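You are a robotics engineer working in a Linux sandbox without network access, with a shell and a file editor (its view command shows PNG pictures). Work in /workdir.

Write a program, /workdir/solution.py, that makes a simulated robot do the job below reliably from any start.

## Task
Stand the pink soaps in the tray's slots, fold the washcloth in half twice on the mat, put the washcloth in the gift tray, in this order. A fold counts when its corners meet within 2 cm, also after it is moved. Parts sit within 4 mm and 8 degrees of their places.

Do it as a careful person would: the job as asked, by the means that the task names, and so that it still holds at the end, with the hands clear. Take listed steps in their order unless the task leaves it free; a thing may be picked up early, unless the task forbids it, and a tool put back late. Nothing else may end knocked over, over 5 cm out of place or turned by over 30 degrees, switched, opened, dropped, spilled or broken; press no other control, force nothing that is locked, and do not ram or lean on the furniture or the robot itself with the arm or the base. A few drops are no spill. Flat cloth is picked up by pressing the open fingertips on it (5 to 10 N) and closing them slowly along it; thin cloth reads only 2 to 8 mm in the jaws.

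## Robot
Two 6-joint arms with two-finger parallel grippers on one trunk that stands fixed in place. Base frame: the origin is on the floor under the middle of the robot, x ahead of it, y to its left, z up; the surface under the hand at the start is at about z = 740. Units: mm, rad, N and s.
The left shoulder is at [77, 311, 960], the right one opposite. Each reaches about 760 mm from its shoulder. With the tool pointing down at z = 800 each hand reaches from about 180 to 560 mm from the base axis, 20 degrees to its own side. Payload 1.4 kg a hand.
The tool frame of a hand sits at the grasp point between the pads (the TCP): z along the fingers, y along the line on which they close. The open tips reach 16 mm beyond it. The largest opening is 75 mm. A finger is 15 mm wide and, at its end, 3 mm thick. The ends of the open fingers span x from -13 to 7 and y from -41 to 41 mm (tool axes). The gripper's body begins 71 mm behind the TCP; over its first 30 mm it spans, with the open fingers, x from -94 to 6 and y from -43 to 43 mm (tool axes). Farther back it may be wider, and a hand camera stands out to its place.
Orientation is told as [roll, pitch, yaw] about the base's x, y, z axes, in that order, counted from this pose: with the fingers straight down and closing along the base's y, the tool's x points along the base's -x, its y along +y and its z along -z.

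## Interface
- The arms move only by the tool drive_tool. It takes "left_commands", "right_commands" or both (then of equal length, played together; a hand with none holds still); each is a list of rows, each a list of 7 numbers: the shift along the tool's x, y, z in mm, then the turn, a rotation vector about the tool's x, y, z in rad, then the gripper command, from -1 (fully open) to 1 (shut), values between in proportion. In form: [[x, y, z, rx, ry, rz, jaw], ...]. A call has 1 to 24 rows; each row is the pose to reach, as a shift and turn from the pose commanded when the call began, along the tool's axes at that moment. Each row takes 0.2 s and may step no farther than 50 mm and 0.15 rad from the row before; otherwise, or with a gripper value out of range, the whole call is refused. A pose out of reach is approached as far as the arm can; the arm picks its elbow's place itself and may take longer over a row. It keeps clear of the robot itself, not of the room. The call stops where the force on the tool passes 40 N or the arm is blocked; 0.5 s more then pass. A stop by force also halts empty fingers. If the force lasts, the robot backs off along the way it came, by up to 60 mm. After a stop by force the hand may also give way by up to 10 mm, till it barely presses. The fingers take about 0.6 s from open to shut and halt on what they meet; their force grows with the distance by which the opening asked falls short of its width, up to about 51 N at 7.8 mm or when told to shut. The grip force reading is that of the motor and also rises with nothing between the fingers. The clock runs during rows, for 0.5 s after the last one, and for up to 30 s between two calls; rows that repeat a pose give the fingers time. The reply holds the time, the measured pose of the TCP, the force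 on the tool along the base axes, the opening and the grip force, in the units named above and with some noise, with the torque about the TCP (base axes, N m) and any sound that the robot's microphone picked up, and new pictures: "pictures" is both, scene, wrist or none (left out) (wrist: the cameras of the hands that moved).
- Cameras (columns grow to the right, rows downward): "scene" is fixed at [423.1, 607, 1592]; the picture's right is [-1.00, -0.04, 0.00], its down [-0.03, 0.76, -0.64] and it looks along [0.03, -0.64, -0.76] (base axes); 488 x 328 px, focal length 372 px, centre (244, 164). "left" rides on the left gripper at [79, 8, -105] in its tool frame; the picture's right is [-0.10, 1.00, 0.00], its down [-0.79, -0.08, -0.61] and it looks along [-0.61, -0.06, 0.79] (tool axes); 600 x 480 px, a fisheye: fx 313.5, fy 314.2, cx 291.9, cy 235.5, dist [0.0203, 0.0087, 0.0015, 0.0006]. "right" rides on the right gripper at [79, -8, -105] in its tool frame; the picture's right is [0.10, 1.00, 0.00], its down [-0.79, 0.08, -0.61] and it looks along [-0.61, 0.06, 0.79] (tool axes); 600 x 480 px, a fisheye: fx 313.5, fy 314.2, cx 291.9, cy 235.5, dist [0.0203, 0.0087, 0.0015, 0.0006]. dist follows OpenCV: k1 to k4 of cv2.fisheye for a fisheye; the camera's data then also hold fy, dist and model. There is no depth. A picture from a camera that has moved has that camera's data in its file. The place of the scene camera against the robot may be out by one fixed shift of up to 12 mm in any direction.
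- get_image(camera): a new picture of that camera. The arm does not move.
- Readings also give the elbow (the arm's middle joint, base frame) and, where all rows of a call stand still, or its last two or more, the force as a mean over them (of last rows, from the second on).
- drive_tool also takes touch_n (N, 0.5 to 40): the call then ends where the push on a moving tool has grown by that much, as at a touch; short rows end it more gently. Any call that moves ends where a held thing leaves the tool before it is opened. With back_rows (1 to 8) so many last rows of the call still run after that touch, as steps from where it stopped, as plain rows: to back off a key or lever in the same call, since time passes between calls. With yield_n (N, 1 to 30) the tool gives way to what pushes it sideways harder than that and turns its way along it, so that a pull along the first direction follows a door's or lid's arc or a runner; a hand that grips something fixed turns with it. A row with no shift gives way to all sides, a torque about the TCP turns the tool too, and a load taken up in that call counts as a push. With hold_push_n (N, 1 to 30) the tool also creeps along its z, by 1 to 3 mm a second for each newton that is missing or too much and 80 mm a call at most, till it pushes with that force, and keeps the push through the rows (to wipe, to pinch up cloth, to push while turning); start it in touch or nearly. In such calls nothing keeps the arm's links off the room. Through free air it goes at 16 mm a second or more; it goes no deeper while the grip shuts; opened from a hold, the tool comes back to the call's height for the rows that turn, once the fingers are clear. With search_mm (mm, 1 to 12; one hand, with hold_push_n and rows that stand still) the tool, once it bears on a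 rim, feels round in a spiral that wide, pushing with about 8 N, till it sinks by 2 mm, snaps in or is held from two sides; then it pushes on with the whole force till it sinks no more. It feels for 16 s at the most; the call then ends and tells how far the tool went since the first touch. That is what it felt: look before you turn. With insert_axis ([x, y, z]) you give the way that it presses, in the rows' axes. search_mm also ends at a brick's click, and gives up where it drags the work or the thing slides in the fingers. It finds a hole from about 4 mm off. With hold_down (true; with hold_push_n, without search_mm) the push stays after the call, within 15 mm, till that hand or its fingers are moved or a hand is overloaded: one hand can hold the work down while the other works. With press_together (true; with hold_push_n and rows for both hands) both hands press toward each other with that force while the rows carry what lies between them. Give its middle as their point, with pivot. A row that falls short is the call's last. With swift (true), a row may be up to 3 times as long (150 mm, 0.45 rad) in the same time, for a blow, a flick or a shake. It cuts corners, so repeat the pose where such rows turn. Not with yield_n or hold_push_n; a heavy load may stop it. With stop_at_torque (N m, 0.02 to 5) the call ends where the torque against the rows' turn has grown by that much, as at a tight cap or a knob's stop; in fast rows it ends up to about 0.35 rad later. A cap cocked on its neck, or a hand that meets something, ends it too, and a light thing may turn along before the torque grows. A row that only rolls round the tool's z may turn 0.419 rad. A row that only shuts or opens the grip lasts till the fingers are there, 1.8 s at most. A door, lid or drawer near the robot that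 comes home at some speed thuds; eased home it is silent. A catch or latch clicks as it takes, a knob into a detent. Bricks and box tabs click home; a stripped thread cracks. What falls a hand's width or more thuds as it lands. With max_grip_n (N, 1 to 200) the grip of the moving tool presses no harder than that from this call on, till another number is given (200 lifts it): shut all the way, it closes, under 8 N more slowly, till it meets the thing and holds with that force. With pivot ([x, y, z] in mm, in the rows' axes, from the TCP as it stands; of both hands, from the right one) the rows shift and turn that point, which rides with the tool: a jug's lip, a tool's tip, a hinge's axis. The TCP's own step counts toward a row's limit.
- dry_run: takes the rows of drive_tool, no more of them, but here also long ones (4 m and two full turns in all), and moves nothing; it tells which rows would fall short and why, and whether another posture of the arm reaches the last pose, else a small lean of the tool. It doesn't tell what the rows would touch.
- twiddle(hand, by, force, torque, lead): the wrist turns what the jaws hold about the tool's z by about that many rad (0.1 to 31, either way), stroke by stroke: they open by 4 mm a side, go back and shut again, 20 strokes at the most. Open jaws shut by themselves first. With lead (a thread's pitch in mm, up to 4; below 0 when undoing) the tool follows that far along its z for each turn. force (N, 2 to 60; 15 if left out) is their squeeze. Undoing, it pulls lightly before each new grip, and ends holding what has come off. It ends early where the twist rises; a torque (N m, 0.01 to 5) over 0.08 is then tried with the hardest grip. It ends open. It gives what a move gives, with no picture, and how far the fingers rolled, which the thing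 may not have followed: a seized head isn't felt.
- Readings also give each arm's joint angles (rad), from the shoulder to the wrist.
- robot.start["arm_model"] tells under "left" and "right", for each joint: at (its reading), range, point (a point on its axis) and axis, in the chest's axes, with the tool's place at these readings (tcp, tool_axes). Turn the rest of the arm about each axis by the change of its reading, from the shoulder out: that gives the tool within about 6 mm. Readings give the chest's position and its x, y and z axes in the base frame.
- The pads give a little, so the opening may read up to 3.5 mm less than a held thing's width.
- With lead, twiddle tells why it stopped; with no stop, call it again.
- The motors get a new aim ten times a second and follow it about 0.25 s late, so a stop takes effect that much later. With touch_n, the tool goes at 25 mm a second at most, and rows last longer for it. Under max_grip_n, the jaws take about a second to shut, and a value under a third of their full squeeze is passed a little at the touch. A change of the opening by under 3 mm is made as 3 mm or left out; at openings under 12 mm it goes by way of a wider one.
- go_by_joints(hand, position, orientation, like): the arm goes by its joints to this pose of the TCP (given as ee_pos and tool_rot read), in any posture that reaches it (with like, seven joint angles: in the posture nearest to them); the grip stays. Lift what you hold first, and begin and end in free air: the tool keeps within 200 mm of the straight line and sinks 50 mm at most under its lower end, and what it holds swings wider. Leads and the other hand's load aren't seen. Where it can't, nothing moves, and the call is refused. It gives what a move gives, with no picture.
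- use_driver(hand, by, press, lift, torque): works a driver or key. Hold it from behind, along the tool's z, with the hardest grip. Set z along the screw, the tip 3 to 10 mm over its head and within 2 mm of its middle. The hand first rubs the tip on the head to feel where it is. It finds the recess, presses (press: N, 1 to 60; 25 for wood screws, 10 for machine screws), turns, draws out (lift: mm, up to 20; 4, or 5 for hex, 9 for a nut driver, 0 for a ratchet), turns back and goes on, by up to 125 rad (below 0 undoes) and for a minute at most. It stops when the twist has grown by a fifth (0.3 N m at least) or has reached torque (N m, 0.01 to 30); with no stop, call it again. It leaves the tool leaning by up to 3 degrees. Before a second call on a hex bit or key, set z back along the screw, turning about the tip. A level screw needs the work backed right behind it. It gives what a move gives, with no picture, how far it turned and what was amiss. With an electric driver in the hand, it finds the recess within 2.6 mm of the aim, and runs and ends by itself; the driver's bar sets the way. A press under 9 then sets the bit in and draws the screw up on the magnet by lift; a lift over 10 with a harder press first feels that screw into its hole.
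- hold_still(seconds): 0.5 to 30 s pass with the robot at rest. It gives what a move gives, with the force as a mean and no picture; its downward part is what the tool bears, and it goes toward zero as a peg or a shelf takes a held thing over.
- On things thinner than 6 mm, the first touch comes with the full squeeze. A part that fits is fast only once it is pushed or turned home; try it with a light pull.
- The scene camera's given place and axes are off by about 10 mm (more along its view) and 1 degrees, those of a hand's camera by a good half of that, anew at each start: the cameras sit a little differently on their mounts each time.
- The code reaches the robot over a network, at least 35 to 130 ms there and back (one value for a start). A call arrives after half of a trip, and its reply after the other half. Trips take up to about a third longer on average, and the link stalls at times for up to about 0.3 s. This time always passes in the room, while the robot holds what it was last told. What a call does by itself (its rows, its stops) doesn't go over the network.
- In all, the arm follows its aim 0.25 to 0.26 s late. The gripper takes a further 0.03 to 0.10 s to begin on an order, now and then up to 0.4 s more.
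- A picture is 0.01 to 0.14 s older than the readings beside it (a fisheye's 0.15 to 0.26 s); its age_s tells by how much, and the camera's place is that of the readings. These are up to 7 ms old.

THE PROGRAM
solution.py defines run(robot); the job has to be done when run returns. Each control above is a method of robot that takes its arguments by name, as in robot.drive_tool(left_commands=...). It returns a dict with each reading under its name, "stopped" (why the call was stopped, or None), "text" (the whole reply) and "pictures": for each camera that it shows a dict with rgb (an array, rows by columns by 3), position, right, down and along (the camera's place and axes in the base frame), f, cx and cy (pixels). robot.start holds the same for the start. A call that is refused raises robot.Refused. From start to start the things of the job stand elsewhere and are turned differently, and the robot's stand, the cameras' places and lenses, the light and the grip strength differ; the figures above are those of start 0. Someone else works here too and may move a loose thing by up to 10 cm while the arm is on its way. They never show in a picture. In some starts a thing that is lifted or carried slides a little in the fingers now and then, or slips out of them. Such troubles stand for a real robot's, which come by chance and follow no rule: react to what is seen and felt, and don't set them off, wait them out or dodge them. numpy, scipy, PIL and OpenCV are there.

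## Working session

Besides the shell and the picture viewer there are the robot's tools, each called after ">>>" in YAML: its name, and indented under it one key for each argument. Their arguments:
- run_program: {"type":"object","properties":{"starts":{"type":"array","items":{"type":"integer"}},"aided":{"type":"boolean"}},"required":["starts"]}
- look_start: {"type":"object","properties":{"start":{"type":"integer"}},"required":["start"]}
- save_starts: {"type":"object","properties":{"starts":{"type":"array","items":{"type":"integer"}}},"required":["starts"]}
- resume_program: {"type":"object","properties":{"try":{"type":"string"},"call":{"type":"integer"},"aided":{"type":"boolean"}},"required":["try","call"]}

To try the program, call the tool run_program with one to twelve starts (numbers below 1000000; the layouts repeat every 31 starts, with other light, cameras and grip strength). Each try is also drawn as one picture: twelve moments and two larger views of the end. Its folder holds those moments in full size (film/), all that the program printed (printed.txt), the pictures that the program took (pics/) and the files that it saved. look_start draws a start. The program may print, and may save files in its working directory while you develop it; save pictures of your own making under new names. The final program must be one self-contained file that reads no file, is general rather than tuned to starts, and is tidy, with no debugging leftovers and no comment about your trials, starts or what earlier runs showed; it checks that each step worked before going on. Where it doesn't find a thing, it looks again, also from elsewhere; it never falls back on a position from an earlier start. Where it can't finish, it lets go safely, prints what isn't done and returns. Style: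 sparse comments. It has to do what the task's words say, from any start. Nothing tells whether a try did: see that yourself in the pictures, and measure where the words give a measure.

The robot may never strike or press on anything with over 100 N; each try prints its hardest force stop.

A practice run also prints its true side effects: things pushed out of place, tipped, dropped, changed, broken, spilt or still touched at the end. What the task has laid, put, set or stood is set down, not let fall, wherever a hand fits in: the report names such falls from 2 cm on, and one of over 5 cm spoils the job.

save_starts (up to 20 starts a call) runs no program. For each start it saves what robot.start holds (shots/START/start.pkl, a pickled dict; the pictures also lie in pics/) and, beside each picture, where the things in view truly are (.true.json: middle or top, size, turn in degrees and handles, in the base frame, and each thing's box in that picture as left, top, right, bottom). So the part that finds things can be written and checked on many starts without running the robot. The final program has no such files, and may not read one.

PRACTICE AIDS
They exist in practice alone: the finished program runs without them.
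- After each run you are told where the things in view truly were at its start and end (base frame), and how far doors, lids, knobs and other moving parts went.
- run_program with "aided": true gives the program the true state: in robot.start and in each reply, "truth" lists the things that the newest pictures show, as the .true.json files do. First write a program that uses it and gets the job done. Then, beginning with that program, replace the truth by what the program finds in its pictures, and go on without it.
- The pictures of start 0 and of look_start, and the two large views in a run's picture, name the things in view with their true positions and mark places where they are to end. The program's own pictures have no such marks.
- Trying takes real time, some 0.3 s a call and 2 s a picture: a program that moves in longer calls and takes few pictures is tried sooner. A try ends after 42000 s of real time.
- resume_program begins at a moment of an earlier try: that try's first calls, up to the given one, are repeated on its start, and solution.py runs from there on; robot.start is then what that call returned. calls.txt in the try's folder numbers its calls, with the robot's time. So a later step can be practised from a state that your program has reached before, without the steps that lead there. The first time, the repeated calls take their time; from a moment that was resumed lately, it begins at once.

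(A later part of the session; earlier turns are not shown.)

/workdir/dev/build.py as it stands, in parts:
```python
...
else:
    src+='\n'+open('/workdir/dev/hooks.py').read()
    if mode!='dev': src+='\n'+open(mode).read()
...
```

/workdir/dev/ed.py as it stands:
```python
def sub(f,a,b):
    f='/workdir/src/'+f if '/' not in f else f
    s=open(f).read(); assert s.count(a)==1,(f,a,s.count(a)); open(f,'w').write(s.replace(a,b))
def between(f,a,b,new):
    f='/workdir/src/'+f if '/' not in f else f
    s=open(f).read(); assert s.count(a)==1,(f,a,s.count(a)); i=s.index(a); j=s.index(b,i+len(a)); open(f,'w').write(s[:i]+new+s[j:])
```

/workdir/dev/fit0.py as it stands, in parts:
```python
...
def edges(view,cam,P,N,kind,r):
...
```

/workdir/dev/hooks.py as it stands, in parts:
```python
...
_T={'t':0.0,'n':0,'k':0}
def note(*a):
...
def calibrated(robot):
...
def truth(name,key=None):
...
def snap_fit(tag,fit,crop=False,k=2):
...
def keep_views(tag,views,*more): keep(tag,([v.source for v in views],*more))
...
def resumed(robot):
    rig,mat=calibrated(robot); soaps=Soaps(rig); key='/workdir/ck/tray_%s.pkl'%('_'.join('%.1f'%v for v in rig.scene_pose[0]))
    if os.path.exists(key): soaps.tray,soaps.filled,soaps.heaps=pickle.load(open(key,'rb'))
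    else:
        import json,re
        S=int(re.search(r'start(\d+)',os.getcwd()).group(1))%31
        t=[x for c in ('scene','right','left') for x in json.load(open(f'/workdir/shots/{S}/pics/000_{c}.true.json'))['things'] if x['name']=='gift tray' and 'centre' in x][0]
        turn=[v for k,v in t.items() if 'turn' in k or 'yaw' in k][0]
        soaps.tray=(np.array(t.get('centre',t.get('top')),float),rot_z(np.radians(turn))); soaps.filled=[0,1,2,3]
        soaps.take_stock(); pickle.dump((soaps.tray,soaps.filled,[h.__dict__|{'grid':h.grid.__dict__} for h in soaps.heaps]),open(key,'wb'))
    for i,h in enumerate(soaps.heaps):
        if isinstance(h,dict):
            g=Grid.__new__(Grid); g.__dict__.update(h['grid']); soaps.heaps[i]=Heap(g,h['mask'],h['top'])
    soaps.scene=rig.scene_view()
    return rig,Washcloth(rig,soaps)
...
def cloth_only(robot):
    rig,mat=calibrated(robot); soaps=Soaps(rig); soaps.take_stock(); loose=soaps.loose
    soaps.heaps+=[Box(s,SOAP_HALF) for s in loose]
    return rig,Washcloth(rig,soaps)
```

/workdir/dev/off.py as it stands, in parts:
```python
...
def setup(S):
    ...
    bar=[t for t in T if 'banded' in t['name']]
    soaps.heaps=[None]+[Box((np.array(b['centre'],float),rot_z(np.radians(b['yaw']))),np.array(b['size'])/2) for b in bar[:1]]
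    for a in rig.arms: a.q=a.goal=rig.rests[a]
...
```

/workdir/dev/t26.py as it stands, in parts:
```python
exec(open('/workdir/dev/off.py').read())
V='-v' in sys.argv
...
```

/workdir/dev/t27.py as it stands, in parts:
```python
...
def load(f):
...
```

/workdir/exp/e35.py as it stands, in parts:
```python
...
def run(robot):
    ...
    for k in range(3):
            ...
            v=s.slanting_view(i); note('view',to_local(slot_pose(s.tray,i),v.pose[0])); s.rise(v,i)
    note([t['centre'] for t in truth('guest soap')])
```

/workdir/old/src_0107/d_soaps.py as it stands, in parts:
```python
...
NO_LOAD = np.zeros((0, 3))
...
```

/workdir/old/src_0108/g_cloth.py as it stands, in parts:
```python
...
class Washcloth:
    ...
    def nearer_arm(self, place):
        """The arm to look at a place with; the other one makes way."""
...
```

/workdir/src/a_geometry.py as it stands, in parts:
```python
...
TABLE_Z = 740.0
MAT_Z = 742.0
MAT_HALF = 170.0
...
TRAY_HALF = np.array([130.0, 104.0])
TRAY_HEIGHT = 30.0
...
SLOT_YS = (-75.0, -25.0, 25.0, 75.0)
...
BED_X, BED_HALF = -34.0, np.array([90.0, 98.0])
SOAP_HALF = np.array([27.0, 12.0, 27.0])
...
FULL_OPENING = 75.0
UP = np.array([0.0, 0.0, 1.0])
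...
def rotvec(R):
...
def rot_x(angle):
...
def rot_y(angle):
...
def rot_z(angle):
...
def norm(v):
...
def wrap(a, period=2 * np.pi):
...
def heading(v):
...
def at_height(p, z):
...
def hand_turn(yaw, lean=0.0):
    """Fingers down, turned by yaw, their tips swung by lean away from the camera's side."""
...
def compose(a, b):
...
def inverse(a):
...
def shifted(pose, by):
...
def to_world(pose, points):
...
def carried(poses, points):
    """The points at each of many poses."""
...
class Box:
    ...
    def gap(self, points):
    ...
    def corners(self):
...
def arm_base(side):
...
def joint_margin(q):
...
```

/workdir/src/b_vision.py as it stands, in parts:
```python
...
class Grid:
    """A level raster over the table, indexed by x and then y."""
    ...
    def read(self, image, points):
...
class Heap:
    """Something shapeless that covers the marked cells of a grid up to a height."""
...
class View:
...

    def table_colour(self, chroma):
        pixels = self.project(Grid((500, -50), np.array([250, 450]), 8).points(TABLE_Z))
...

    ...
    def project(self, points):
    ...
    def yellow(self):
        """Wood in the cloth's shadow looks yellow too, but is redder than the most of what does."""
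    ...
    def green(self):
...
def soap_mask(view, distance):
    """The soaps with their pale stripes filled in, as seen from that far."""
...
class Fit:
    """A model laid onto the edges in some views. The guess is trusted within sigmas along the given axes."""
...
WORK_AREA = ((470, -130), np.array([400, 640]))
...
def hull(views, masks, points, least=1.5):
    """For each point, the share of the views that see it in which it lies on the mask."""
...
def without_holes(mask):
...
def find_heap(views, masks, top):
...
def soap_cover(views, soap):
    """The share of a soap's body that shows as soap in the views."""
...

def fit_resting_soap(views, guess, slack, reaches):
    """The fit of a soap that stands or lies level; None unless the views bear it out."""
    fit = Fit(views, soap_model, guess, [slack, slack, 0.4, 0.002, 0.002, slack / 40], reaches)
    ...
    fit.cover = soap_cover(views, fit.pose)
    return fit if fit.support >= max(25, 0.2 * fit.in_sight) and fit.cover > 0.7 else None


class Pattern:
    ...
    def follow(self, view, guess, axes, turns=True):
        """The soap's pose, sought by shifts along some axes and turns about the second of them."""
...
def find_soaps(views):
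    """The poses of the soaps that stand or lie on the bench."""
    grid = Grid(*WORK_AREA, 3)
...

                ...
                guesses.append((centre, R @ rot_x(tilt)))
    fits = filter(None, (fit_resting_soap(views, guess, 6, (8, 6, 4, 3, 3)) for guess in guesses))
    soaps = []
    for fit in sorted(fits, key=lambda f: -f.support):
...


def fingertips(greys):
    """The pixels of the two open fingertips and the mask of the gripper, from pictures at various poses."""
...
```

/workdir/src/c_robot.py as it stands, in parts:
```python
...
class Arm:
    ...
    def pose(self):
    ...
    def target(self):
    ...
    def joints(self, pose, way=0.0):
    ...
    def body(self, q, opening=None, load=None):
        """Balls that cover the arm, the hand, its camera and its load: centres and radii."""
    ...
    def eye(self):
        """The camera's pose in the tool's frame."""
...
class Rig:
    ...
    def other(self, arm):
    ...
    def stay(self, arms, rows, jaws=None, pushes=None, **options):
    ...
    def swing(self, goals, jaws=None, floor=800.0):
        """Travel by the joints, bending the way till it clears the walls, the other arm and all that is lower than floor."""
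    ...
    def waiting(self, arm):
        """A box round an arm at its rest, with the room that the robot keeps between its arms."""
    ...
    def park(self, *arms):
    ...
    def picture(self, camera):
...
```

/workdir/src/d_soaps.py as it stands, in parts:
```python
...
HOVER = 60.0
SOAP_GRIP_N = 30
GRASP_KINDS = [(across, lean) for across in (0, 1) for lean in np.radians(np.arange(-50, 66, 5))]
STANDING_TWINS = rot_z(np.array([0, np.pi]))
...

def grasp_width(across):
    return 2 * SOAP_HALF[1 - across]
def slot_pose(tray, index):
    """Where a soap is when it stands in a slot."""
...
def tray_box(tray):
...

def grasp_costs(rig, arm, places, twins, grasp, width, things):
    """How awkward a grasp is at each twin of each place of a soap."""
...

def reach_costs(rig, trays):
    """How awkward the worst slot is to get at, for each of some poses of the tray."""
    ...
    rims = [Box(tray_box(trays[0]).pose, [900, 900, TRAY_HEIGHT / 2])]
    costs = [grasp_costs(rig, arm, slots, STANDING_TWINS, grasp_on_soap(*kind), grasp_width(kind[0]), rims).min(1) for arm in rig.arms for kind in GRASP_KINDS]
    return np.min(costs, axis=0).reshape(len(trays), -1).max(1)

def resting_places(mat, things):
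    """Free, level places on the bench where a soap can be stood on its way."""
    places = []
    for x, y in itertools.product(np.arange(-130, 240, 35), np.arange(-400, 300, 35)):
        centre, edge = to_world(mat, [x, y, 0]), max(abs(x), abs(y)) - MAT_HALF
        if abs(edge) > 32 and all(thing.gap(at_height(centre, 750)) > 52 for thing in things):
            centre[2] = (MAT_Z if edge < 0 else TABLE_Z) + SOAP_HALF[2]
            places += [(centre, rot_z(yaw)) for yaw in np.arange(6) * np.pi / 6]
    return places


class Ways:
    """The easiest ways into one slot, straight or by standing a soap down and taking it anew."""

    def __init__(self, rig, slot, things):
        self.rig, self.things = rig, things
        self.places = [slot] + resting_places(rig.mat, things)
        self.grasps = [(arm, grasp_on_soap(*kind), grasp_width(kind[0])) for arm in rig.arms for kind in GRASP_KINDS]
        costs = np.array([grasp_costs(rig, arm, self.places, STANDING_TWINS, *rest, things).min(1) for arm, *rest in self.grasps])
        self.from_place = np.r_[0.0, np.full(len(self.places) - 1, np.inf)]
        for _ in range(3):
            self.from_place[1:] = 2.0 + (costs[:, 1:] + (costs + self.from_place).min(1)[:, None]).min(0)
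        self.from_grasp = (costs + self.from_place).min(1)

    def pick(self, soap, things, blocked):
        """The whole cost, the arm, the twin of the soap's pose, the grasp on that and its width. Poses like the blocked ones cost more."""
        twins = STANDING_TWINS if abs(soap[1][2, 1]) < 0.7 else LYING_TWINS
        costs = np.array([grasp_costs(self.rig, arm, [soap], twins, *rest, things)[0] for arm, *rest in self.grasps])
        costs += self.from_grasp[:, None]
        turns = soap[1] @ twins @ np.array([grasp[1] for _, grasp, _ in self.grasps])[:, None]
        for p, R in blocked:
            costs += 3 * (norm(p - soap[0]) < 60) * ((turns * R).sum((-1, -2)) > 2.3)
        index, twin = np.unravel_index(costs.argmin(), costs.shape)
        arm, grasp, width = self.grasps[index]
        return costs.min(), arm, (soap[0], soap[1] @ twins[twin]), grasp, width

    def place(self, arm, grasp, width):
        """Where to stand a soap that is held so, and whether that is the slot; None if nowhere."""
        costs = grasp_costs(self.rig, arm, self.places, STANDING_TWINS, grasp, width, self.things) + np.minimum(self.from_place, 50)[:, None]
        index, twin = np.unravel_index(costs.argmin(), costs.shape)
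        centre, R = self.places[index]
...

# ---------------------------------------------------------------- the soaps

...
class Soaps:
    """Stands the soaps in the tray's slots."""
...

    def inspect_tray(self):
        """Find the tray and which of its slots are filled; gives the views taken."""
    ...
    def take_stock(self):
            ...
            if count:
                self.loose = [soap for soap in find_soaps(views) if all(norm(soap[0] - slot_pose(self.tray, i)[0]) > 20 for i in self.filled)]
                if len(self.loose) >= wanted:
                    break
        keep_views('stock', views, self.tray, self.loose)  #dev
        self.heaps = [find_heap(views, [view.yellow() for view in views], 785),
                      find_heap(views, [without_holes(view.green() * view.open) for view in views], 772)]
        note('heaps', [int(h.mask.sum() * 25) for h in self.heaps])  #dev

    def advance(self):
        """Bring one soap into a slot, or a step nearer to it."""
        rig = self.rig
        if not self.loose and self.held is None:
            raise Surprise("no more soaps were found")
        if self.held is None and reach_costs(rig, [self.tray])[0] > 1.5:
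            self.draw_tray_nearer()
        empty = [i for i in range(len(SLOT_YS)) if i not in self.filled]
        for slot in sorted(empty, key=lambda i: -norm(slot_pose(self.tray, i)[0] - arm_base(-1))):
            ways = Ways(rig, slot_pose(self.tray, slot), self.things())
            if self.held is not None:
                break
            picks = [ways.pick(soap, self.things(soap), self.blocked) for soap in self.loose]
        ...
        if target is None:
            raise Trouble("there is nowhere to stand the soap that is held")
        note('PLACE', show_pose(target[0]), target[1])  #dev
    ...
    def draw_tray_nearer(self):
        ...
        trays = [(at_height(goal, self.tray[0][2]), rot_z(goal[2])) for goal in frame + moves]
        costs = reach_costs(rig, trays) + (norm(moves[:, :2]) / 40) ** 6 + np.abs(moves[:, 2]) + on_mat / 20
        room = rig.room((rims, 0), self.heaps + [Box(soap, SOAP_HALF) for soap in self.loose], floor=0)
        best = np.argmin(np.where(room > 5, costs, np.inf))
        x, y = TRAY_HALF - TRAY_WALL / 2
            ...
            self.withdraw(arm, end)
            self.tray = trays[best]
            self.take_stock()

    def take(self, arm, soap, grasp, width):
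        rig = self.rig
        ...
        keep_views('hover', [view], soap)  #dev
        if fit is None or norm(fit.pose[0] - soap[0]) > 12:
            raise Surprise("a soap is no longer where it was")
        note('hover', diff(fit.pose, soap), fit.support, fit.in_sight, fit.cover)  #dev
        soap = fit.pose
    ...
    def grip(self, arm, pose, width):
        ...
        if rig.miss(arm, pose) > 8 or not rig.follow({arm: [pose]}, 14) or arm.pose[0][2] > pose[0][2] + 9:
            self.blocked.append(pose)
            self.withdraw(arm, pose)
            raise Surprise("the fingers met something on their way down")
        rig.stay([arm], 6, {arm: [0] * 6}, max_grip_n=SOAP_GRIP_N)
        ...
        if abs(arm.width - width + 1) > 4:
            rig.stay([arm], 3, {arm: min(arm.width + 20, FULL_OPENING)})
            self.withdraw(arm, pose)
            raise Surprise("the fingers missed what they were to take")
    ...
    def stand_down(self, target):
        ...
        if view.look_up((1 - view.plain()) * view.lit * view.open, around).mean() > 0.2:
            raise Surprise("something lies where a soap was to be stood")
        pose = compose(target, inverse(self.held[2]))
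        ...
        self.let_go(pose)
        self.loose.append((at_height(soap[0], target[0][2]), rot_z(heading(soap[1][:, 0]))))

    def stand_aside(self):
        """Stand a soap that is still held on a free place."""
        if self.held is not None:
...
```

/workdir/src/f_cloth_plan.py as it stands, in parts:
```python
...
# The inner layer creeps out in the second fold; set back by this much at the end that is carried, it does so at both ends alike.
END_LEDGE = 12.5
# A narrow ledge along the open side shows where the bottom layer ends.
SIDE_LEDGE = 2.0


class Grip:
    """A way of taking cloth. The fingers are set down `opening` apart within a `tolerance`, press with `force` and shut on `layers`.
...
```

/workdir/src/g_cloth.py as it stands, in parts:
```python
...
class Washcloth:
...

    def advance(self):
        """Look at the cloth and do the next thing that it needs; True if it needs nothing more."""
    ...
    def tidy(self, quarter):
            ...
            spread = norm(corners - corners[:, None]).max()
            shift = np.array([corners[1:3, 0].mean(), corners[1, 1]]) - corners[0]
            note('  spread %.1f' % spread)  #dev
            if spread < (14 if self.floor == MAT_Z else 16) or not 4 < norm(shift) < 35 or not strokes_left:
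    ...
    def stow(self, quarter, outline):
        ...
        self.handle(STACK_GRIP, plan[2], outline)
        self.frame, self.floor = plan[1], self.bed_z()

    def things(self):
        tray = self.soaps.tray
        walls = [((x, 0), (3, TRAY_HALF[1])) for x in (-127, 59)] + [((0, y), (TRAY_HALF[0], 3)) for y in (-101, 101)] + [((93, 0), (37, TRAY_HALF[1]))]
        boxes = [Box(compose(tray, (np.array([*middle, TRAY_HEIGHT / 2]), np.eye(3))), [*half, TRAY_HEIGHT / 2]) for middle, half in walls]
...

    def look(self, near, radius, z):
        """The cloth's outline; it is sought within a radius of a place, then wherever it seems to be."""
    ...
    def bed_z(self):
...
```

```bash
cd /workdir; cat > /tmp/e.py <<'EOF'
exec(open('dev/ed.py').read())
# cloth tweaks
sub('f_cloth_plan.py','END_LEDGE = 12.5','END_LEDGE = 15.0')
sub('f_cloth_plan.py','''SIDE_LEDGE = 2.0
''','''SIDE_LEDGE = 2.0
# On the way into the tray the upper layers draw back from the corners by about this much.
RETREAT = 4.0
''')
sub('g_cloth.py','''            shift = np.array([corners[1:3, 0].mean(), corners[1, 1]]) - corners[0]
''','''            shift = np.array([corners[1:3, 0].mean(), corners[1, 1] - RETREAT / 2]) - corners[0]
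''')
sub('g_cloth.py','''        self.frame, self.floor = plan[1], self.bed_z()
''','''        self.frame, self.floor = plan[1], self.bed_z()
        self.bottom_offset[1] = max(self.bottom_offset[1] - RETREAT, 0)
''')
between('g_cloth.py','''        tray = self.soaps.tray
        walls = [''','''    def look(''','''        soaps = self.soaps
        return tray_parts(soaps.tray) + soaps.heaps[1:] + [Box(soap, SOAP_HALF) for soap in soaps.known()]

''')
# soaps
between('d_soaps.py','GRASP_KINDS = [','def grasp_width','''GRASP_KINDS = [(across, lean) for across, leans in enumerate([range(-50, 66, 5), range(-90, 91, 5)]) for lean in np.radians(leans)]
# The turns that leave a soap as it is.
TWINS = np.array([rot_y(a) @ rot_z(b) for a in np.arange(4) * np.pi / 2 for b in (0, np.pi)])


def grasp_on_soap(across, lean):
    """The tool's pose in the soap's frame, with the fingers on its broad faces or across its width."""
    R = hand_turn(across * np.pi / 2, lean)
    return min(20, 46 * (np.pi / 2 - abs(lean))) * UP - 9 * R[:, 2] * [1, 1, 0], R


''')
between('d_soaps.py','def grasp_costs(','def reach_costs','''def tray_parts(tray):
    """The tray's walls and the block with its slots."""
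    parts = [((-127, 0), (3, TRAY_HALF[1])), ((93, 0), (37, TRAY_HALF[1]))] + [((0, y), (TRAY_HALF[0], 3)) for y in (-101, 101)]
    return [Box(compose(tray, (np.array([*middle, TRAY_HEIGHT / 2]), np.eye(3))), [*half, TRAY_HEIGHT / 2]) for middle, half in parts]


def grasp_costs(rig, arm, places, grasp, width, things):
    """How awkward a grasp is at each twin of each place of a soap."""
    twins = np.array([place[1] for place in places])[:, None] @ TWINS
    p, R = compose((np.array([place[0] for place in places])[:, None], twins), grasp)
    tried = (R[..., 2, 2] < -0.41) & ((twins[..., 2, 2] > 0.6) | (np.abs(twins[..., 2, 1]) > 0.5))
    low, high = (arm.joints((p[tried] + z * UP, R[tried])) for z in (0, HOVER))
    margin = np.minimum(joint_margin(low), joint_margin(high))
    costs, fine = np.full(tried.shape, np.inf), margin > 0.04
    tried[tried] = fine
    if fine.any():
        things = [*things, rig.waiting(rig.other(arm))]
        centres, radii = arm.body(low[fine], width + 20, NO_LOAD)
        room = np.minimum(rig.room((centres + np.where(radii > 0, 0, 9)[:, None] * UP, radii), things),
                          rig.room(arm.body(high[fine], width + 20, NO_LOAD), things))
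        cost = 0.6 * np.arccos(np.minimum(-R[tried][:, 2, 2], 1)) ** 2 + 8 * np.maximum(0.3 - margin[fine], 0) + 0.4 * np.maximum(9 - room, 0)
        costs[tried] = np.where(room > 3, cost + width / 300, np.inf)
    return costs


''')
sub('d_soaps.py','grasp_costs(rig, arm, slots, STANDING_TWINS, grasp_on_soap','grasp_costs(rig, arm, slots, grasp_on_soap')
between('d_soaps.py','def resting_places(','# ---------------------------------------------------------------- the soaps','''def resting_places(mat, things):
    """Free, level places on the bench where a soap can be stood or laid on its way."""
    places = []
    for x, y in itertools.product(np.arange(-130, 240, 35), np.arange(-400, 300, 35)):
        centre, edge = to_world(mat, [x, y, 0]), max(abs(x), abs(y)) - MAT_HALF
        if abs(edge) > 32 and all(thing.gap(at_height(centre, 750)) > 52 for thing in things):
            floor = at_height(centre, MAT_Z if edge < 0 else TABLE_Z)
            places += [(floor + SOAP_HALF[2] * UP, rot_z(yaw)) for yaw in np.arange(6) * np.pi / 6]
            places += [(floor + SOAP_HALF[1] * UP, rot_z(yaw) @ rot_x(np.pi / 2)) for yaw in np.arange(3) * np.pi / 6]
    return places


class Ways:
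    """The easiest ways into one slot, straight or by setting a soap down and taking it anew."""

    def __init__(self, rig, slot, things):
        self.rig, self.things = rig, things
        self.places = [slot] + resting_places(rig.mat, things)
        self.grasps = [(arm, grasp_on_soap(*kind), grasp_width(kind[0])) for arm in rig.arms for kind in GRASP_KINDS]
        costs = np.array([grasp_costs(rig, arm, self.places, *rest, things).min(1) for arm, *rest in self.grasps])
        self.from_place = np.r_[0.0, np.full(len(self.places) - 1, np.inf)]
        for _ in range(3):
            self.from_place[1:] = 2.0 + (costs[:, 1:] + (costs + self.from_place).min(1)[:, None]).min(0)
        self.from_grasp = (costs + self.from_place).min(1)

    def pick(self, soap, things, blocked):
        """The whole cost, the arm, the twin of the soap's pose, the grasp on that and its width. Poses like the blocked ones cost more."""
        costs = np.array([grasp_costs(self.rig, arm, [soap], *rest, things)[0] for arm, *rest in self.grasps])
        costs += self.from_grasp[:, None]
        turns = soap[1] @ TWINS @ np.array([grasp[1] for _, grasp, _ in self.grasps])[:, None]
        for p, R in blocked:
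            costs += 3 * (norm(p - soap[0]) < 60) * ((turns * R).sum((-1, -2)) > 2.3)
        index, twin = np.unravel_index(costs.argmin(), costs.shape)
        arm, grasp, width = self.grasps[index]
        return costs.min(), arm, (soap[0], soap[1] @ TWINS[twin]), grasp, width

    def place(self, arm, grasp, width):
        """Where to put a soap that is held so, and whether that is the slot; None if nowhere."""
        costs = grasp_costs(self.rig, arm, self.places, grasp, width, self.things) + np.minimum(self.from_place, 50)[:, None]
        index, twin = np.unravel_index(costs.argmin(), costs.shape)
        centre, R = self.places[index]
        return ((centre, R @ TWINS[twin]), index == 0) if np.isfinite(costs.min()) else None


''')
EOF
python3 /tmp/e.py; grep -n "stand_down\|stand_aside\|STANDING_TWINS\|self.things(\|heaps" src/*.py exp/e40.py | cut -c1-190
```

```text
src/d_soaps.py:119:        self.tray, self.filled, self.loose, self.heaps = None, [], [], []
src/d_soaps.py:140:        return [tray_box(self.tray)] + self.heaps + [Box(soap, SOAP_HALF) for soap in soaps]
src/d_soaps.py:221:        self.heaps = [find_heap(views, [view.yellow() for view in views], 785),
src/d_soaps.py:223:        note('heaps', [int(h.mask.sum() * 25) for h in self.heaps])  #dev
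src/d_soaps.py:234:            ways = Ways(rig, slot_pose(self.tray, slot), self.things())
src/d_soaps.py:237:            picks = [ways.pick(soap, self.things(soap), self.blocked) for soap in self.loose]
src/d_soaps.py:243:                ways.things = self.things()
src/d_soaps.py:255:            self.stand_down(target[0])
src/d_soaps.py:266:        room = rig.room((rims, 0), self.heaps + [Box(soap, SOAP_HALF) for soap in self.loose], floor=0)
src/d_soaps.py:271:        plan = best_plan(rig, tasks, [task.cost() for task in tasks], lambda task: [task], self.things()[1:])
src/d_soaps.py:363:    def stand_down(self, target):
src/d_soaps.py:377:    def stand_aside(self):
src/d_soaps.py:381:            places = resting_places(self.rig.mat, self.things())
src/d_soaps.py:382:            costs = grasp_costs(self.rig, arm, places, STANDING_TWINS, inverse(in_hand), width, self.things())
src/d_soaps.py:385:                self.stand_down((places[index][0], places[index][1] @ STANDING_TWINS[twin]))
src/d_soaps.py:413:        self.stand_aside()
src/g_cloth.py:167:        plan = best_plan(self.rig, self.rig.arms, self.finishing_costs(half[None]).ravel(), lambda arm: [second_fold(arm, half, farther)], self.things())
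src/g_cloth.py:190:        plan = best_plan(self.rig, beds, costs, lambda bed: [into_tray(arm, quarter, bed, self.soaps.tray)], self.things())
src/g_cloth.py:200:        return tray_parts(soaps.tray) + soaps.heaps[1:] + [Box(soap, SOAP_HALF) for soap in soaps.known()]
src/g_cloth.py:227:        gaps = [thing.gap(points).min(-1) for thing in [tray_box(self.soaps.tray)] + self.soaps.heaps[1:]]
src/g_cloth.py:252:        return best_plan(self.rig, np.vstack(options), np.concatenate(totals), lambda o: tasks(o[:4], int(o[4])), self.things())
src/g_cloth.py:261:        return best_plan(self.rig, options, costs, lambda o: [dragging(self.rig.arms[int(o[4])], grip, corner, o[:4], lift)], self.things())
src/g_cloth.py:302:        return best_plan(self.rig, np.vstack(options), np.concatenate(totals), lambda o: tasks(o[:4], o[4:8]), self.things())
src/g_cloth.py:356:        plan = best_plan(rig, tasks, costs, lambda task: [task], self.things())
src/h_main.py:18:    for step in (soaps.stand_aside, rig.draw_back, lambda: rig.park(*rig.arms)):
```

```bash
cd /workdir; cat > /tmp/e.py <<'EOF'
exec(open('dev/ed.py').read())
f='d_soaps.py'
sub(f,'''        self.tray, self.filled, self.loose, self.heaps = None, [], [], []
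        self.held = self.grasp = self.pattern = self.scene = None
        self.blocked = []
''','''        self.tray = self.cloth = self.bystanders = self.scene = None
        self.held = self.grasp = self.pattern = None
        self.filled, self.loose, self.blocked = [], [], []
        self.drawn = np.zeros(4)
''')
between(f,'    def things(self','    def inspect_tray','''    def boxes(self, without=None):
        soaps = [slot_pose(self.tray, i) for i in self.filled] + [soap for soap in self.loose if soap is not without]
        return [Box(soap, SOAP_HALF) for soap in soaps]

    def things(self, without=None):
        return [tray_box(self.tray), self.cloth, self.bystanders, *self.boxes(without)]

    def solids(self, without=None):
        """The things without the cloth, and with the tray hollow."""
        return [*tray_parts(self.tray), self.bystanders, *self.boxes(without)]

''')
between(f,'''                self.loose = [soap for soap in find_soaps''','''    def advance''','''                self.loose = [soap for soap in find_soaps(views) if all(norm(soap[0] - slot_pose(self.tray, i)[0]) > 20 for i in self.filled)]
                while len(self.loose) < wanted and (stray := self.seek_stray(views)):
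                    self.loose.append(stray)
                if len(self.loose) >= wanted:
                    break
        keep_views('stock', views, self.tray, self.loose)  #dev
        self.cloth = find_heap(views, [view.yellow() for view in views], 785)
        self.bystanders = find_heap(views, [without_holes(view.green() * view.open) for view in views], 772)
        note('heaps', [int(h.mask.sum() * 25) for h in (self.cloth, self.bystanders)])  #dev

    def seek_stray(self, views):
        """Have a close look at what is pink in some views and none of the known soaps; its pose if it is a soap."""
        place = pinkest_place([view.without(self.boxes()) for view in views])
        if place is None:
            return None
        close = self.rig.look(self.rig.nearer_arm(place), place, 220, 4, 50)
        keep_views('stray', close, [box.pose for box in self.boxes()], place, truth('pink soap'))  #dev
        return find_stray([view.without(self.boxes()) for view in close])

''')
sub(f,'''        empty = [i for i in range(len(SLOT_YS)) if i not in self.filled]
        for slot in sorted(empty, key=lambda i: -norm(slot_pose(self.tray, i)[0] - arm_base(-1))):
''','''        empty = sorted(set(range(len(SLOT_YS))) - set(self.filled), key=lambda i: -norm(slot_pose(self.tray, i)[0] - arm_base(-1)))
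        for obstacles, slot in itertools.product((self.things, self.solids), empty):
''')
sub(f,'ways.pick(soap, self.things(soap), self.blocked)','ways.pick(soap, obstacles(soap), self.blocked)')
sub(f,'''        costs = reach_costs(rig, trays) + (norm(moves[:, :2]) / 40) ** 6 + np.abs(moves[:, 2]) + on_mat / 20
        room = rig.room((rims, 0), self.heaps + [Box(soap, SOAP_HALF) for soap in self.loose], floor=0)
''','''        in_all = self.drawn + moves
        costs = reach_costs(rig, trays) + (norm(in_all[:, :2]) / 40) ** 6 + (in_all[:, 2] / 0.36) ** 6 + np.abs(moves[:, 2]) + on_mat / 20
        room = rig.room((rims, 0), [self.cloth, self.bystanders] + [Box(soap, SOAP_HALF) for soap in self.loose], floor=0)
''')
sub(f,'''            self.tray = trays[best]
            self.take_stock()
''','''            self.tray = trays[best]
            self.take_stock()
            self.drawn += [*(self.tray[0][:2] - frame[:2]), wrap(heading(self.tray[1][:, 0]) - frame[2]), 0]
''')
sub(f,'''            rig.stay([arm], 3, {arm: min(arm.width + 20, FULL_OPENING)})
''','''            self.blocked.append(pose)
            rig.stay([arm], 3, {arm: min(arm.width + 20, FULL_OPENING)})
''')
sub(f,'''        self.loose.append((at_height(soap[0], target[0][2]), rot_z(heading(soap[1][:, 0]))))
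''','''        self.loose.append((at_height(soap[0], target[0][2]), rot_z(rotvec(soap[1] @ target[1].T)[2]) @ target[1]))
''')
sub(f,'places, STANDING_TWINS, inverse(in_hand)','places, inverse(in_hand)')
sub(f,'places[index][1] @ STANDING_TWINS[twin]','places[index][1] @ TWINS[twin]')
s=open('src/'+f).read().replace('stand_down','set_down').replace('stand_aside','set_aside').replace('Stand a soap that is still held on','Set a soap that is still held down on').replace('nowhere to stand the soap','nowhere to put the soap').replace('where a soap was to be stood','where a soap was to be put'); open('src/'+f,'w').write(s)
sub('h_main.py','stand_aside','set_aside')
g='g_cloth.py'
between(g,'''    def things(self):''','''    def look(''','')
s=open('src/'+g).read().replace('self.things()','self.soaps.solids()').replace('[tray_box(self.soaps.tray)] + self.soaps.heaps[1:]','(tray_box(self.soaps.tray), self.soaps.bystanders)'); open('src/'+g,'w').write(s)
v='b_vision.py'
sub(v,'''    def table_colour(''','''    def without(self, boxes):
        view = copy.copy(self)
        view.open = self.open.copy()
        for box in boxes:
            cv2.fillConvexPoly(view.open, cv2.convexHull(np.int32(self.project(Box(box.pose, box.half + 3).corners()))), 0)
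        return view

    def table_colour(''')
sub(v,'''    fits = filter(None, (fit_resting_soap(views, guess, 6, (8, 6, 4, 3, 3)) for guess in guesses))
''','''    fits = filter(None, (fit_resting_soap(views, guess, 6, (8, 6, 4, 3, 3), 0.45) for guess in guesses))
''')
sub(v,'def fit_resting_soap(views, guess, slack, reaches):\n    """The fit of a soap that stands or lies level; None unless the views bear it out."""','def fit_resting_soap(views, guess, slack, reaches, least=0.2):\n    """The fit of a soap at the guess\'s height and tilt; None unless the views bear out at least that share of its edges."""')
sub(v,'max(25, 0.2 * fit.in_sight) and fit.cover','max(25, least * fit.in_sight) and fit.cover')
sub(v,'"""The poses of the soaps that stand or lie on the bench."""','"""The poses of the soaps that stand or lie level on the bench."""')
sub(v,'''def fingertips(''','''def pinkest_place(views):
    """The point over the bench at which the views agree best on something pink; None if they show no such thing."""
    grid = Grid(*WORK_AREA, 6)
    masks = [soap_mask(view, 1.15 * (view.pose[0][2] - TABLE_Z)) for view in views]
    points = np.array([grid.points(z) for z in TABLE_Z + np.arange(12, 75, 10)])
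    score = np.array([cv2.blur(hull(views, masks, level), (7, 7)) for level in points])
    note('  pinkest', score.max(), points.reshape(-1, 3)[score.argmax()])  #dev
    return points.reshape(-1, 3)[score.argmax()] if score.max() > 0.3 else None


def find_stray(views):
    """The pose of a soap that has come to rest any which way, from close views of it; None if they show none."""
    place = pinkest_place(views) if views else None
    if place is None:
        return None
    masks = [cv2.blur(soap_mask(view, norm(view.pose[0] - place)), (11, 11)) for view in views]
    points = np.array(list(itertools.product(np.linspace(-1, 1, 4), (-1, 1), np.linspace(-1, 1, 4)))) * SOAP_HALF

    def poses(states):
        return states[..., :3], rot_z(states[..., 3]) @ rot_x(states[..., 4]) @ rot_y(states[..., 5])

    def covers(states):
        body = carried(poses(states), points)
        return hull(views, masks, body).mean(1) - 0.01 * np.maximum(TABLE_Z - body[..., 2].min(1), 0)

    random = np.random.default_rng(0)
    states = np.c_[np.tile(place, (80, 1)), random.uniform(0, 2 * np.pi, (80, 3))]
    cover = covers(states)
    for size in np.geomspace(1, 0.1, 150):
        trials = states + size * random.normal(size=states.shape) * np.repeat([7, 0.3], 3)
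        better = (new := covers(trials)) > cover
        states[better], cover[better] = trials[better], new[better]
    fit = max((Fit(views, soap_model, poses(state), [4, 4, 4, 0.1, 0.1, 0.1], (10, 7, 5, 3, 3)) for state in states[np.argsort(-cover)[:32:4]]), key=lambda fit: fit.support)
    snap_fit('stray', fit, 110)  #dev
    note('  STRAY', fit.pose[0], fit.pose[1][:, 1], fit.support, fit.in_sight, soap_cover(views, fit.pose), np.sort(cover)[[-1, -10, -32]])  #dev
    return fit.pose if fit.support >= max(100, 0.25 * fit.in_sight) and soap_cover(views, fit.pose) > 0.7 else None


def fingertips(''')
h='/workdir/dev/hooks.py'
between(h,"    if os.path.exists(key): soaps.tray,soaps.filled,soaps.heaps","    else:\n        import json","    if os.path.exists(key): soaps.tray,soaps.filled,heaps=pickle.load(open(key,'rb'))\n")
between(h,"        soaps.take_stock(); pickle.dump(","    soaps.scene=rig","""        soaps.take_stock(); heaps=[h.__dict__|{'grid':h.grid.__dict__} for h in (soaps.cloth,soaps.bystanders)]; pickle.dump((soaps.tray,soaps.filled,heaps),open(key,'wb'))
    for i,h in enumerate(heaps):
        g=Grid.__new__(Grid); g.__dict__.update(h['grid']); heaps[i]=Heap(g,h['mask'],h['top'])
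    soaps.cloth,soaps.bystanders=heaps
""")
sub(h,"    soaps.heaps+=[Box(s,SOAP_HALF) for s in loose]\n","")
sub('/workdir/dev/off.py',"soaps.heaps=[None]+[Box((np.array(b['centre'],float),rot_z(np.radians(b['yaw']))),np.array(b['size'])/2) for b in bar[:1]]","soaps.bystanders=[Box((np.array(b['centre'],float),rot_z(np.radians(b['yaw']))),np.array(b['size'])/2) for b in bar[:1]+[dict(centre=[0,0,0],yaw=0,size=[1,1,1])]][0]; soaps.cloth=Box((np.zeros(3),np.eye(3)),[1,1,1])")
EOF
python3 /tmp/e.py; python3 dev/build.py dev; python3 - <<'EOF'
import glob,re,numpy as np
R=[]
for f in sorted(glob.glob('/workdir/runs/0[5-7]*/log.txt')):
    for l in open(f):
        m=re.search(r'  soap \[\s*(\S+)\s+(\S+)\s+(\S+)\s*\] (\S+) (True|False) (\d+) (\d+) (\S+)',l)
        if m:
            x,y,z=map(float,m.group(1,2,3)); r=int(m.group(6))/int(m.group(7)); c=float(m.group(8))
            R.append((r,c,x,y,z,m.group(5),f.split('/')[3]))
R.sort()
print(len(R)); print([ (round(r[0],2),r[1],int(r[3]),r[5][0],r[6][:3]+r[6][9:]) for r in R if r[0]<0.52 and (r[3]>-100 or r[5]=='False')])
EOF
cat shots/0/pics/000_scene.true.json | head -c 900
```

```text
448
[(0.24, 0.73, -97, 'T', '0511'), (0.32, 0.88, 148, 'T', '0511'), (0.36, 0.87, 226, 'T', '0511'), (0.37, 0.83, 149, 'T', '0511'), (0.38, 0.87, 212, 'T', '0511'), (0.38, 0.92, 290, 'T', '05919'), (0.4, 0.9, 256, 'T', '0511'), (0.41, 0.96, 279, 'T', '06226'), (0.41, 0.98, 240, 'T', '06228'), (0.42, 0.93, 211, 'T', '05919'), (0.42, 0.91, 251, 'T', '06533'), (0.43, 0.88, 212, 'T', '0511'), (0.43, 0.93, 261, 'T', '0525'), (0.43, 0.94, 322, 'T', '06226'), (0.44, 0.98, 149, 'T', '0511'), (0.44, 0.95, 260, 'T', '06228'), (0.44, 0.91, 188, 'T', '0513'), (0.44, 0.92, 146, 'T', '0571'), (0.45, 0.98, 176, 'F', '06546'), (0.45, 0.85, 226, 'T', '0511'),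 (0.45, 0.93, 229, 'T', '07351'), (0.46, 0.95, 234, 'T', '06546'), (0.46, 0.87, 211, 'T', '0511'), (0.46, 0.87, 148, 'T', '0511'), (0.46, 0.9, 149, 'T', '0511'), (0.46, 0.9, 148, 'T', '0511'), (0.47, 0.92, 226, 'T', '06224'), (0.47, 0.92, 174, 'T', '05919'), (0.47, 0.93, 318, 'T', '06220'), (0.48, 0.93, -24, 'T', '05422'), (0.48, 0.96, 148, 'T', '0511'), (0.48, 0.93, 258, 'T', '06543'), (0.48, 0.89, 212, 'T', '0511'), (0.48, 0.84, 228, 'T', '05723'), (0.49, 0.82, 256, 'T', '0511'), (0.49, 0.88, 149, 'T', '0511'), (0.49, 0.95, 228, 'T', '07351'), (0.49, 0.93, 188, 'T', '0573'), (0.49, 0.94, 164, 'T', '05725'), (0.49, 0.87, 148, 'T', '0511'), (0.49, 0.94, 176, 'T', '05919'), (0.49, 0.96, 234, 'T', '05813'), (0.49, 0.85, 257, 'T', '0511'), (0.49, 0.92, 316, 'T', '07351'), (0.49, 0.92, 201, 'T', '05810'), (0.5, 0.91, 148, 'T', '0511'), (0.5, 0.97, 166, 'T', '0513'), (0.5, 0.87, 310, 'T', '05814'), (0.5, 0.93, 243, 'T', '0536'), (0.5, 0.96, 230, 'T', '06220'), (0.5, 0.93, 231, 'T', '06220'), (0.51, 0.94, 243, 'T', '0525'), (0.51, 0.92, 174, 'F', '06546'), (0.51, 0.95, 160, 'T', '05810'), (0.51, 0.9, -29, 'F', '07338'), (0.51, 0.94, 165, 'T', '06533'), (0.51, 0.96, 157, 'T', '0573'), (0.51, 0.94, 179, 'T', '06533'), (0.51, 0.96, 256, 'T', '05312'), (0.52, 0.92, 147, 'T', '0511'), (0.52, 0.92, 148, 'T', '0511'), (0.52, 0.97, 200, 'T', '05813'), (0.52, 0.91, 213, 'T', '0511'), (0.52, 0.96, 180, 'T', '05810'), (0.52, 0.96, 64, 'T', '05725'), (0.52, 0.92, 164, 'T', '06533'), (0.52, 0.98, 257, 'T', '05312'), (0.52, 0.88, 186, 'T', '06224'), (0.52, 0.95, 190, 'T', '0513')]
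{"time_s": 0.0, "things": [{"name": "gift tray", "centre": [533.0, -296.0, 756.0], "size": [260.0, 208.0, 30.0], "yaw": -12.0, "tilt": 1, "foot_top_z": [740.0, 772.0], "box": [169, 88, 265, 150]}, {"name": "guest soap", "centre": [344.0, 283.0, 767.0], "size": [54.0, 24.0, 54.0], "yaw": -115.0, "tilt": 0, "foot_top_z": [740.0, 794.0], "box": [271, 275, 291, 309]}, {"name": "guest soap", "centre": [536.0, 206.0, 767.0], "size": [54.0, 24.0, 54.0], "yaw": -7.0, "tilt": 0, "foot_top_z": [740.0, 794.0], "box": [186, 246, 212, 268]}, {"name": "guest soap", "centre": [369.0, 190.0, 767.0], "size": [54.0, 24.0, 54.0], "yaw": -35.0, "tilt": 0, "foot_top_z": [740.0, 794.0], "box": [257, 239, 282, 268]}, {"name": "guest soap", "centre": [522.0, 152.0, 767.0], "size": [54.0, 24.0, 54.0], "yaw": 161.0, "tilt": 0, "foot_top_z": [740.0, 794.0], "box": [195, 224, 220, 249]}, {"name": "washcloth", "cent
```

```bash
cd /workdir; cat > /tmp/e.py <<'EOF'
exec(open('dev/ed.py').read())
sub('b_vision.py','(8, 6, 4, 3, 3), 0.45)','(8, 6, 4, 3, 3), 0.35)')
f='d_soaps.py'
sub(f,'''                self.loose = [soap for soap in find_soaps(views) if all(norm(soap[0] - slot_pose(self.tray, i)[0]) > 20 for i in self.filled)]
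''','''                self.loose = [soap for soap in find_soaps(views) if self.is_plain_case(soap)]
''')
sub(f,'''    def seek_stray(''','''    def is_plain_case(self, soap):
        """Whether a soap seems to rest on the bare bench, at a place where no grasp has failed."""
        return min(tray_box(self.tray).gap(at_height(soap[0], 750)), *(norm(soap[0] - p) - 40 for p, _ in self.blocked), 1) > 0

    def seek_stray(''')
sub(f,'''        if fit is None or norm(fit.pose[0] - soap[0]) > 12:
''','''        if fit is None or norm(fit.pose[0] - soap[0]) > 12:
            self.blocked.append(compose(soap, grasp))
''')
s=open('src/'+f).read().replace("truth('pink soap')","truth('guest soap')"); open('src/'+f,'w').write(s)
EOF
python3 /tmp/e.py; cat > exp/e41.py <<'EOF'
def drop(soaps, spot, tilt):
    rig=soaps.rig
    best=None
    for soap in soaps.loose:
        for arm in rig.arms:
            for kind in GRASP_KINDS[:24]:
                g,w=grasp_on_soap(*kind),grasp_width(kind[0])
                c=grasp_costs(rig,arm,[soap],g,w,soaps.things(soap))[0]
                places=[(spot+40*UP,rot_z(y)@rot_x(tilt)) for y in np.arange(6)*np.pi/6+0.3]
                d=grasp_costs(rig,arm,places,g,w,[])
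                if best is None or c.min()+d.min()<best[0]:
                    i,t=np.unravel_index(d.argmin(),d.shape)
                    best=(c.min()+d.min(),soap,arm,(soap[0],soap[1]@TWINS[c.argmin()]),g,w,(places[i][0],places[i][1]@TWINS[t]))
    if not np.isfinite(best[0]): note('NO DROP'); return
    soaps.loose=[s for s in soaps.loose if s is not best[1]]
    soaps.take(*best[2:6]); arm=best[2]
    rig.swing({arm:arm.joints(shifted(compose(best[6],best[4]),20*UP))})
    rig.stay([arm],5,{arm:75}); soaps.held,arm.load=None,NO_LOAD
    rig.follow({arm:[shifted(arm.target,30*UP)]})
    note('DROPPED')
def run(robot):
    rig,mat=calibrated(robot); soaps=Soaps(rig); _T['fits']=False
    soaps.take_stock()
    S=int(os.getcwd().split('start')[-1]); R=np.random.default_rng(S)
    cloth=at_height(soaps.cloth.grid.xy[soaps.cloth.mask].mean(0)+R.uniform(-30,30,2),790)
    spots_=[cloth,to_world(soaps.tray,[BED_X+R.uniform(-50,50),R.uniform(-50,50),45]),to_world(soaps.tray,[R.uniform(50,110),R.uniform(-70,70),55])]
    for spot in spots_:
        try: drop(soaps,spot,R.uniform(-0.5,0.5))
        except Surprise as e: note('drop surprise',e)
    rig.park(*rig.arms); rig.picture('scene'); note('TRUE',[(t['centre'],t['yaw'],t['tilt']) for t in truth('guest soap')])
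    try: soaps.run(); note('SOAPS DONE')
    except Trouble as e: note('TROUBLE',e)
    rig.park(*rig.arms)
EOF
python3 dev/build.py exp/e41.py; cat > dev/t76.py <<'EOF'
exec(open('/workdir/dev/off.py').read())
for S in map(int,sys.argv[1:]):
    rig,w,cloth,T=setup(S); s=w.soaps; s.filled=[]
    s.loose=[(np.array(t['centre']),rot_z(np.radians(t['yaw']))) for t in T if t['name']=='guest soap' and 'centre' in t]
    t0=time.time(); ways=Ways(rig,slot_pose(s.tray,0),s.things()); t1=time.time()
    print(S,len(ways.places),'%.1fs'%(t1-t0),[round(ways.pick(x,s.things(x),[])[0],1) for x in s.loose],'%.1fs'%(time.time()-t1))
    R=np.random.default_rng(0); c=[]
    for k in range(30):
        p=ways.places[1+R.integers(len(ways.places)-1)][0]; c.append(ways.pick((at_height(p,753),rot_z(R.uniform(0,6))@rot_x(np.pi/2)),s.things(),[])[0])
    print(np.sort(c).round(1))
EOF
python3 dev/t76.py 0 7 15
```

```text
0 685 5.4s [np.float64(0.9), np.float64(2.6), np.float64(2.5), np.float64(2.6)] 0.3s
[3.5 3.5 3.5 3.5 3.5 3.5 3.5 3.5 3.5 3.5 3.5 3.5 3.5 3.5 3.5 3.5 3.5 3.5 3.5 3.5 3.5 3.5 3.5 4.6 5.8 5.8 7.  inf inf inf]
7 811 5.2s [np.float64(0.5), np.float64(0.7), np.float64(0.4), np.float64(3.2)] 0.4s
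[1.3 1.3 1.3 1.3 1.5 1.8 2.  2.2 3.3 3.3 3.3 3.3 3.3 3.3 3.3 3.3 3.3 3.3 3.3 3.3 3.3 3.3 3.3 3.3 3.3 5.6 5.8 inf inf inf]
15 1036 12.3s [np.float64(inf), np.float64(inf), np.float64(inf), np.float64(inf)] 0.4s
[inf inf inf inf inf inf inf inf inf inf inf inf inf inf inf inf inf inf inf inf inf inf inf inf inf inf inf inf inf inf]
```

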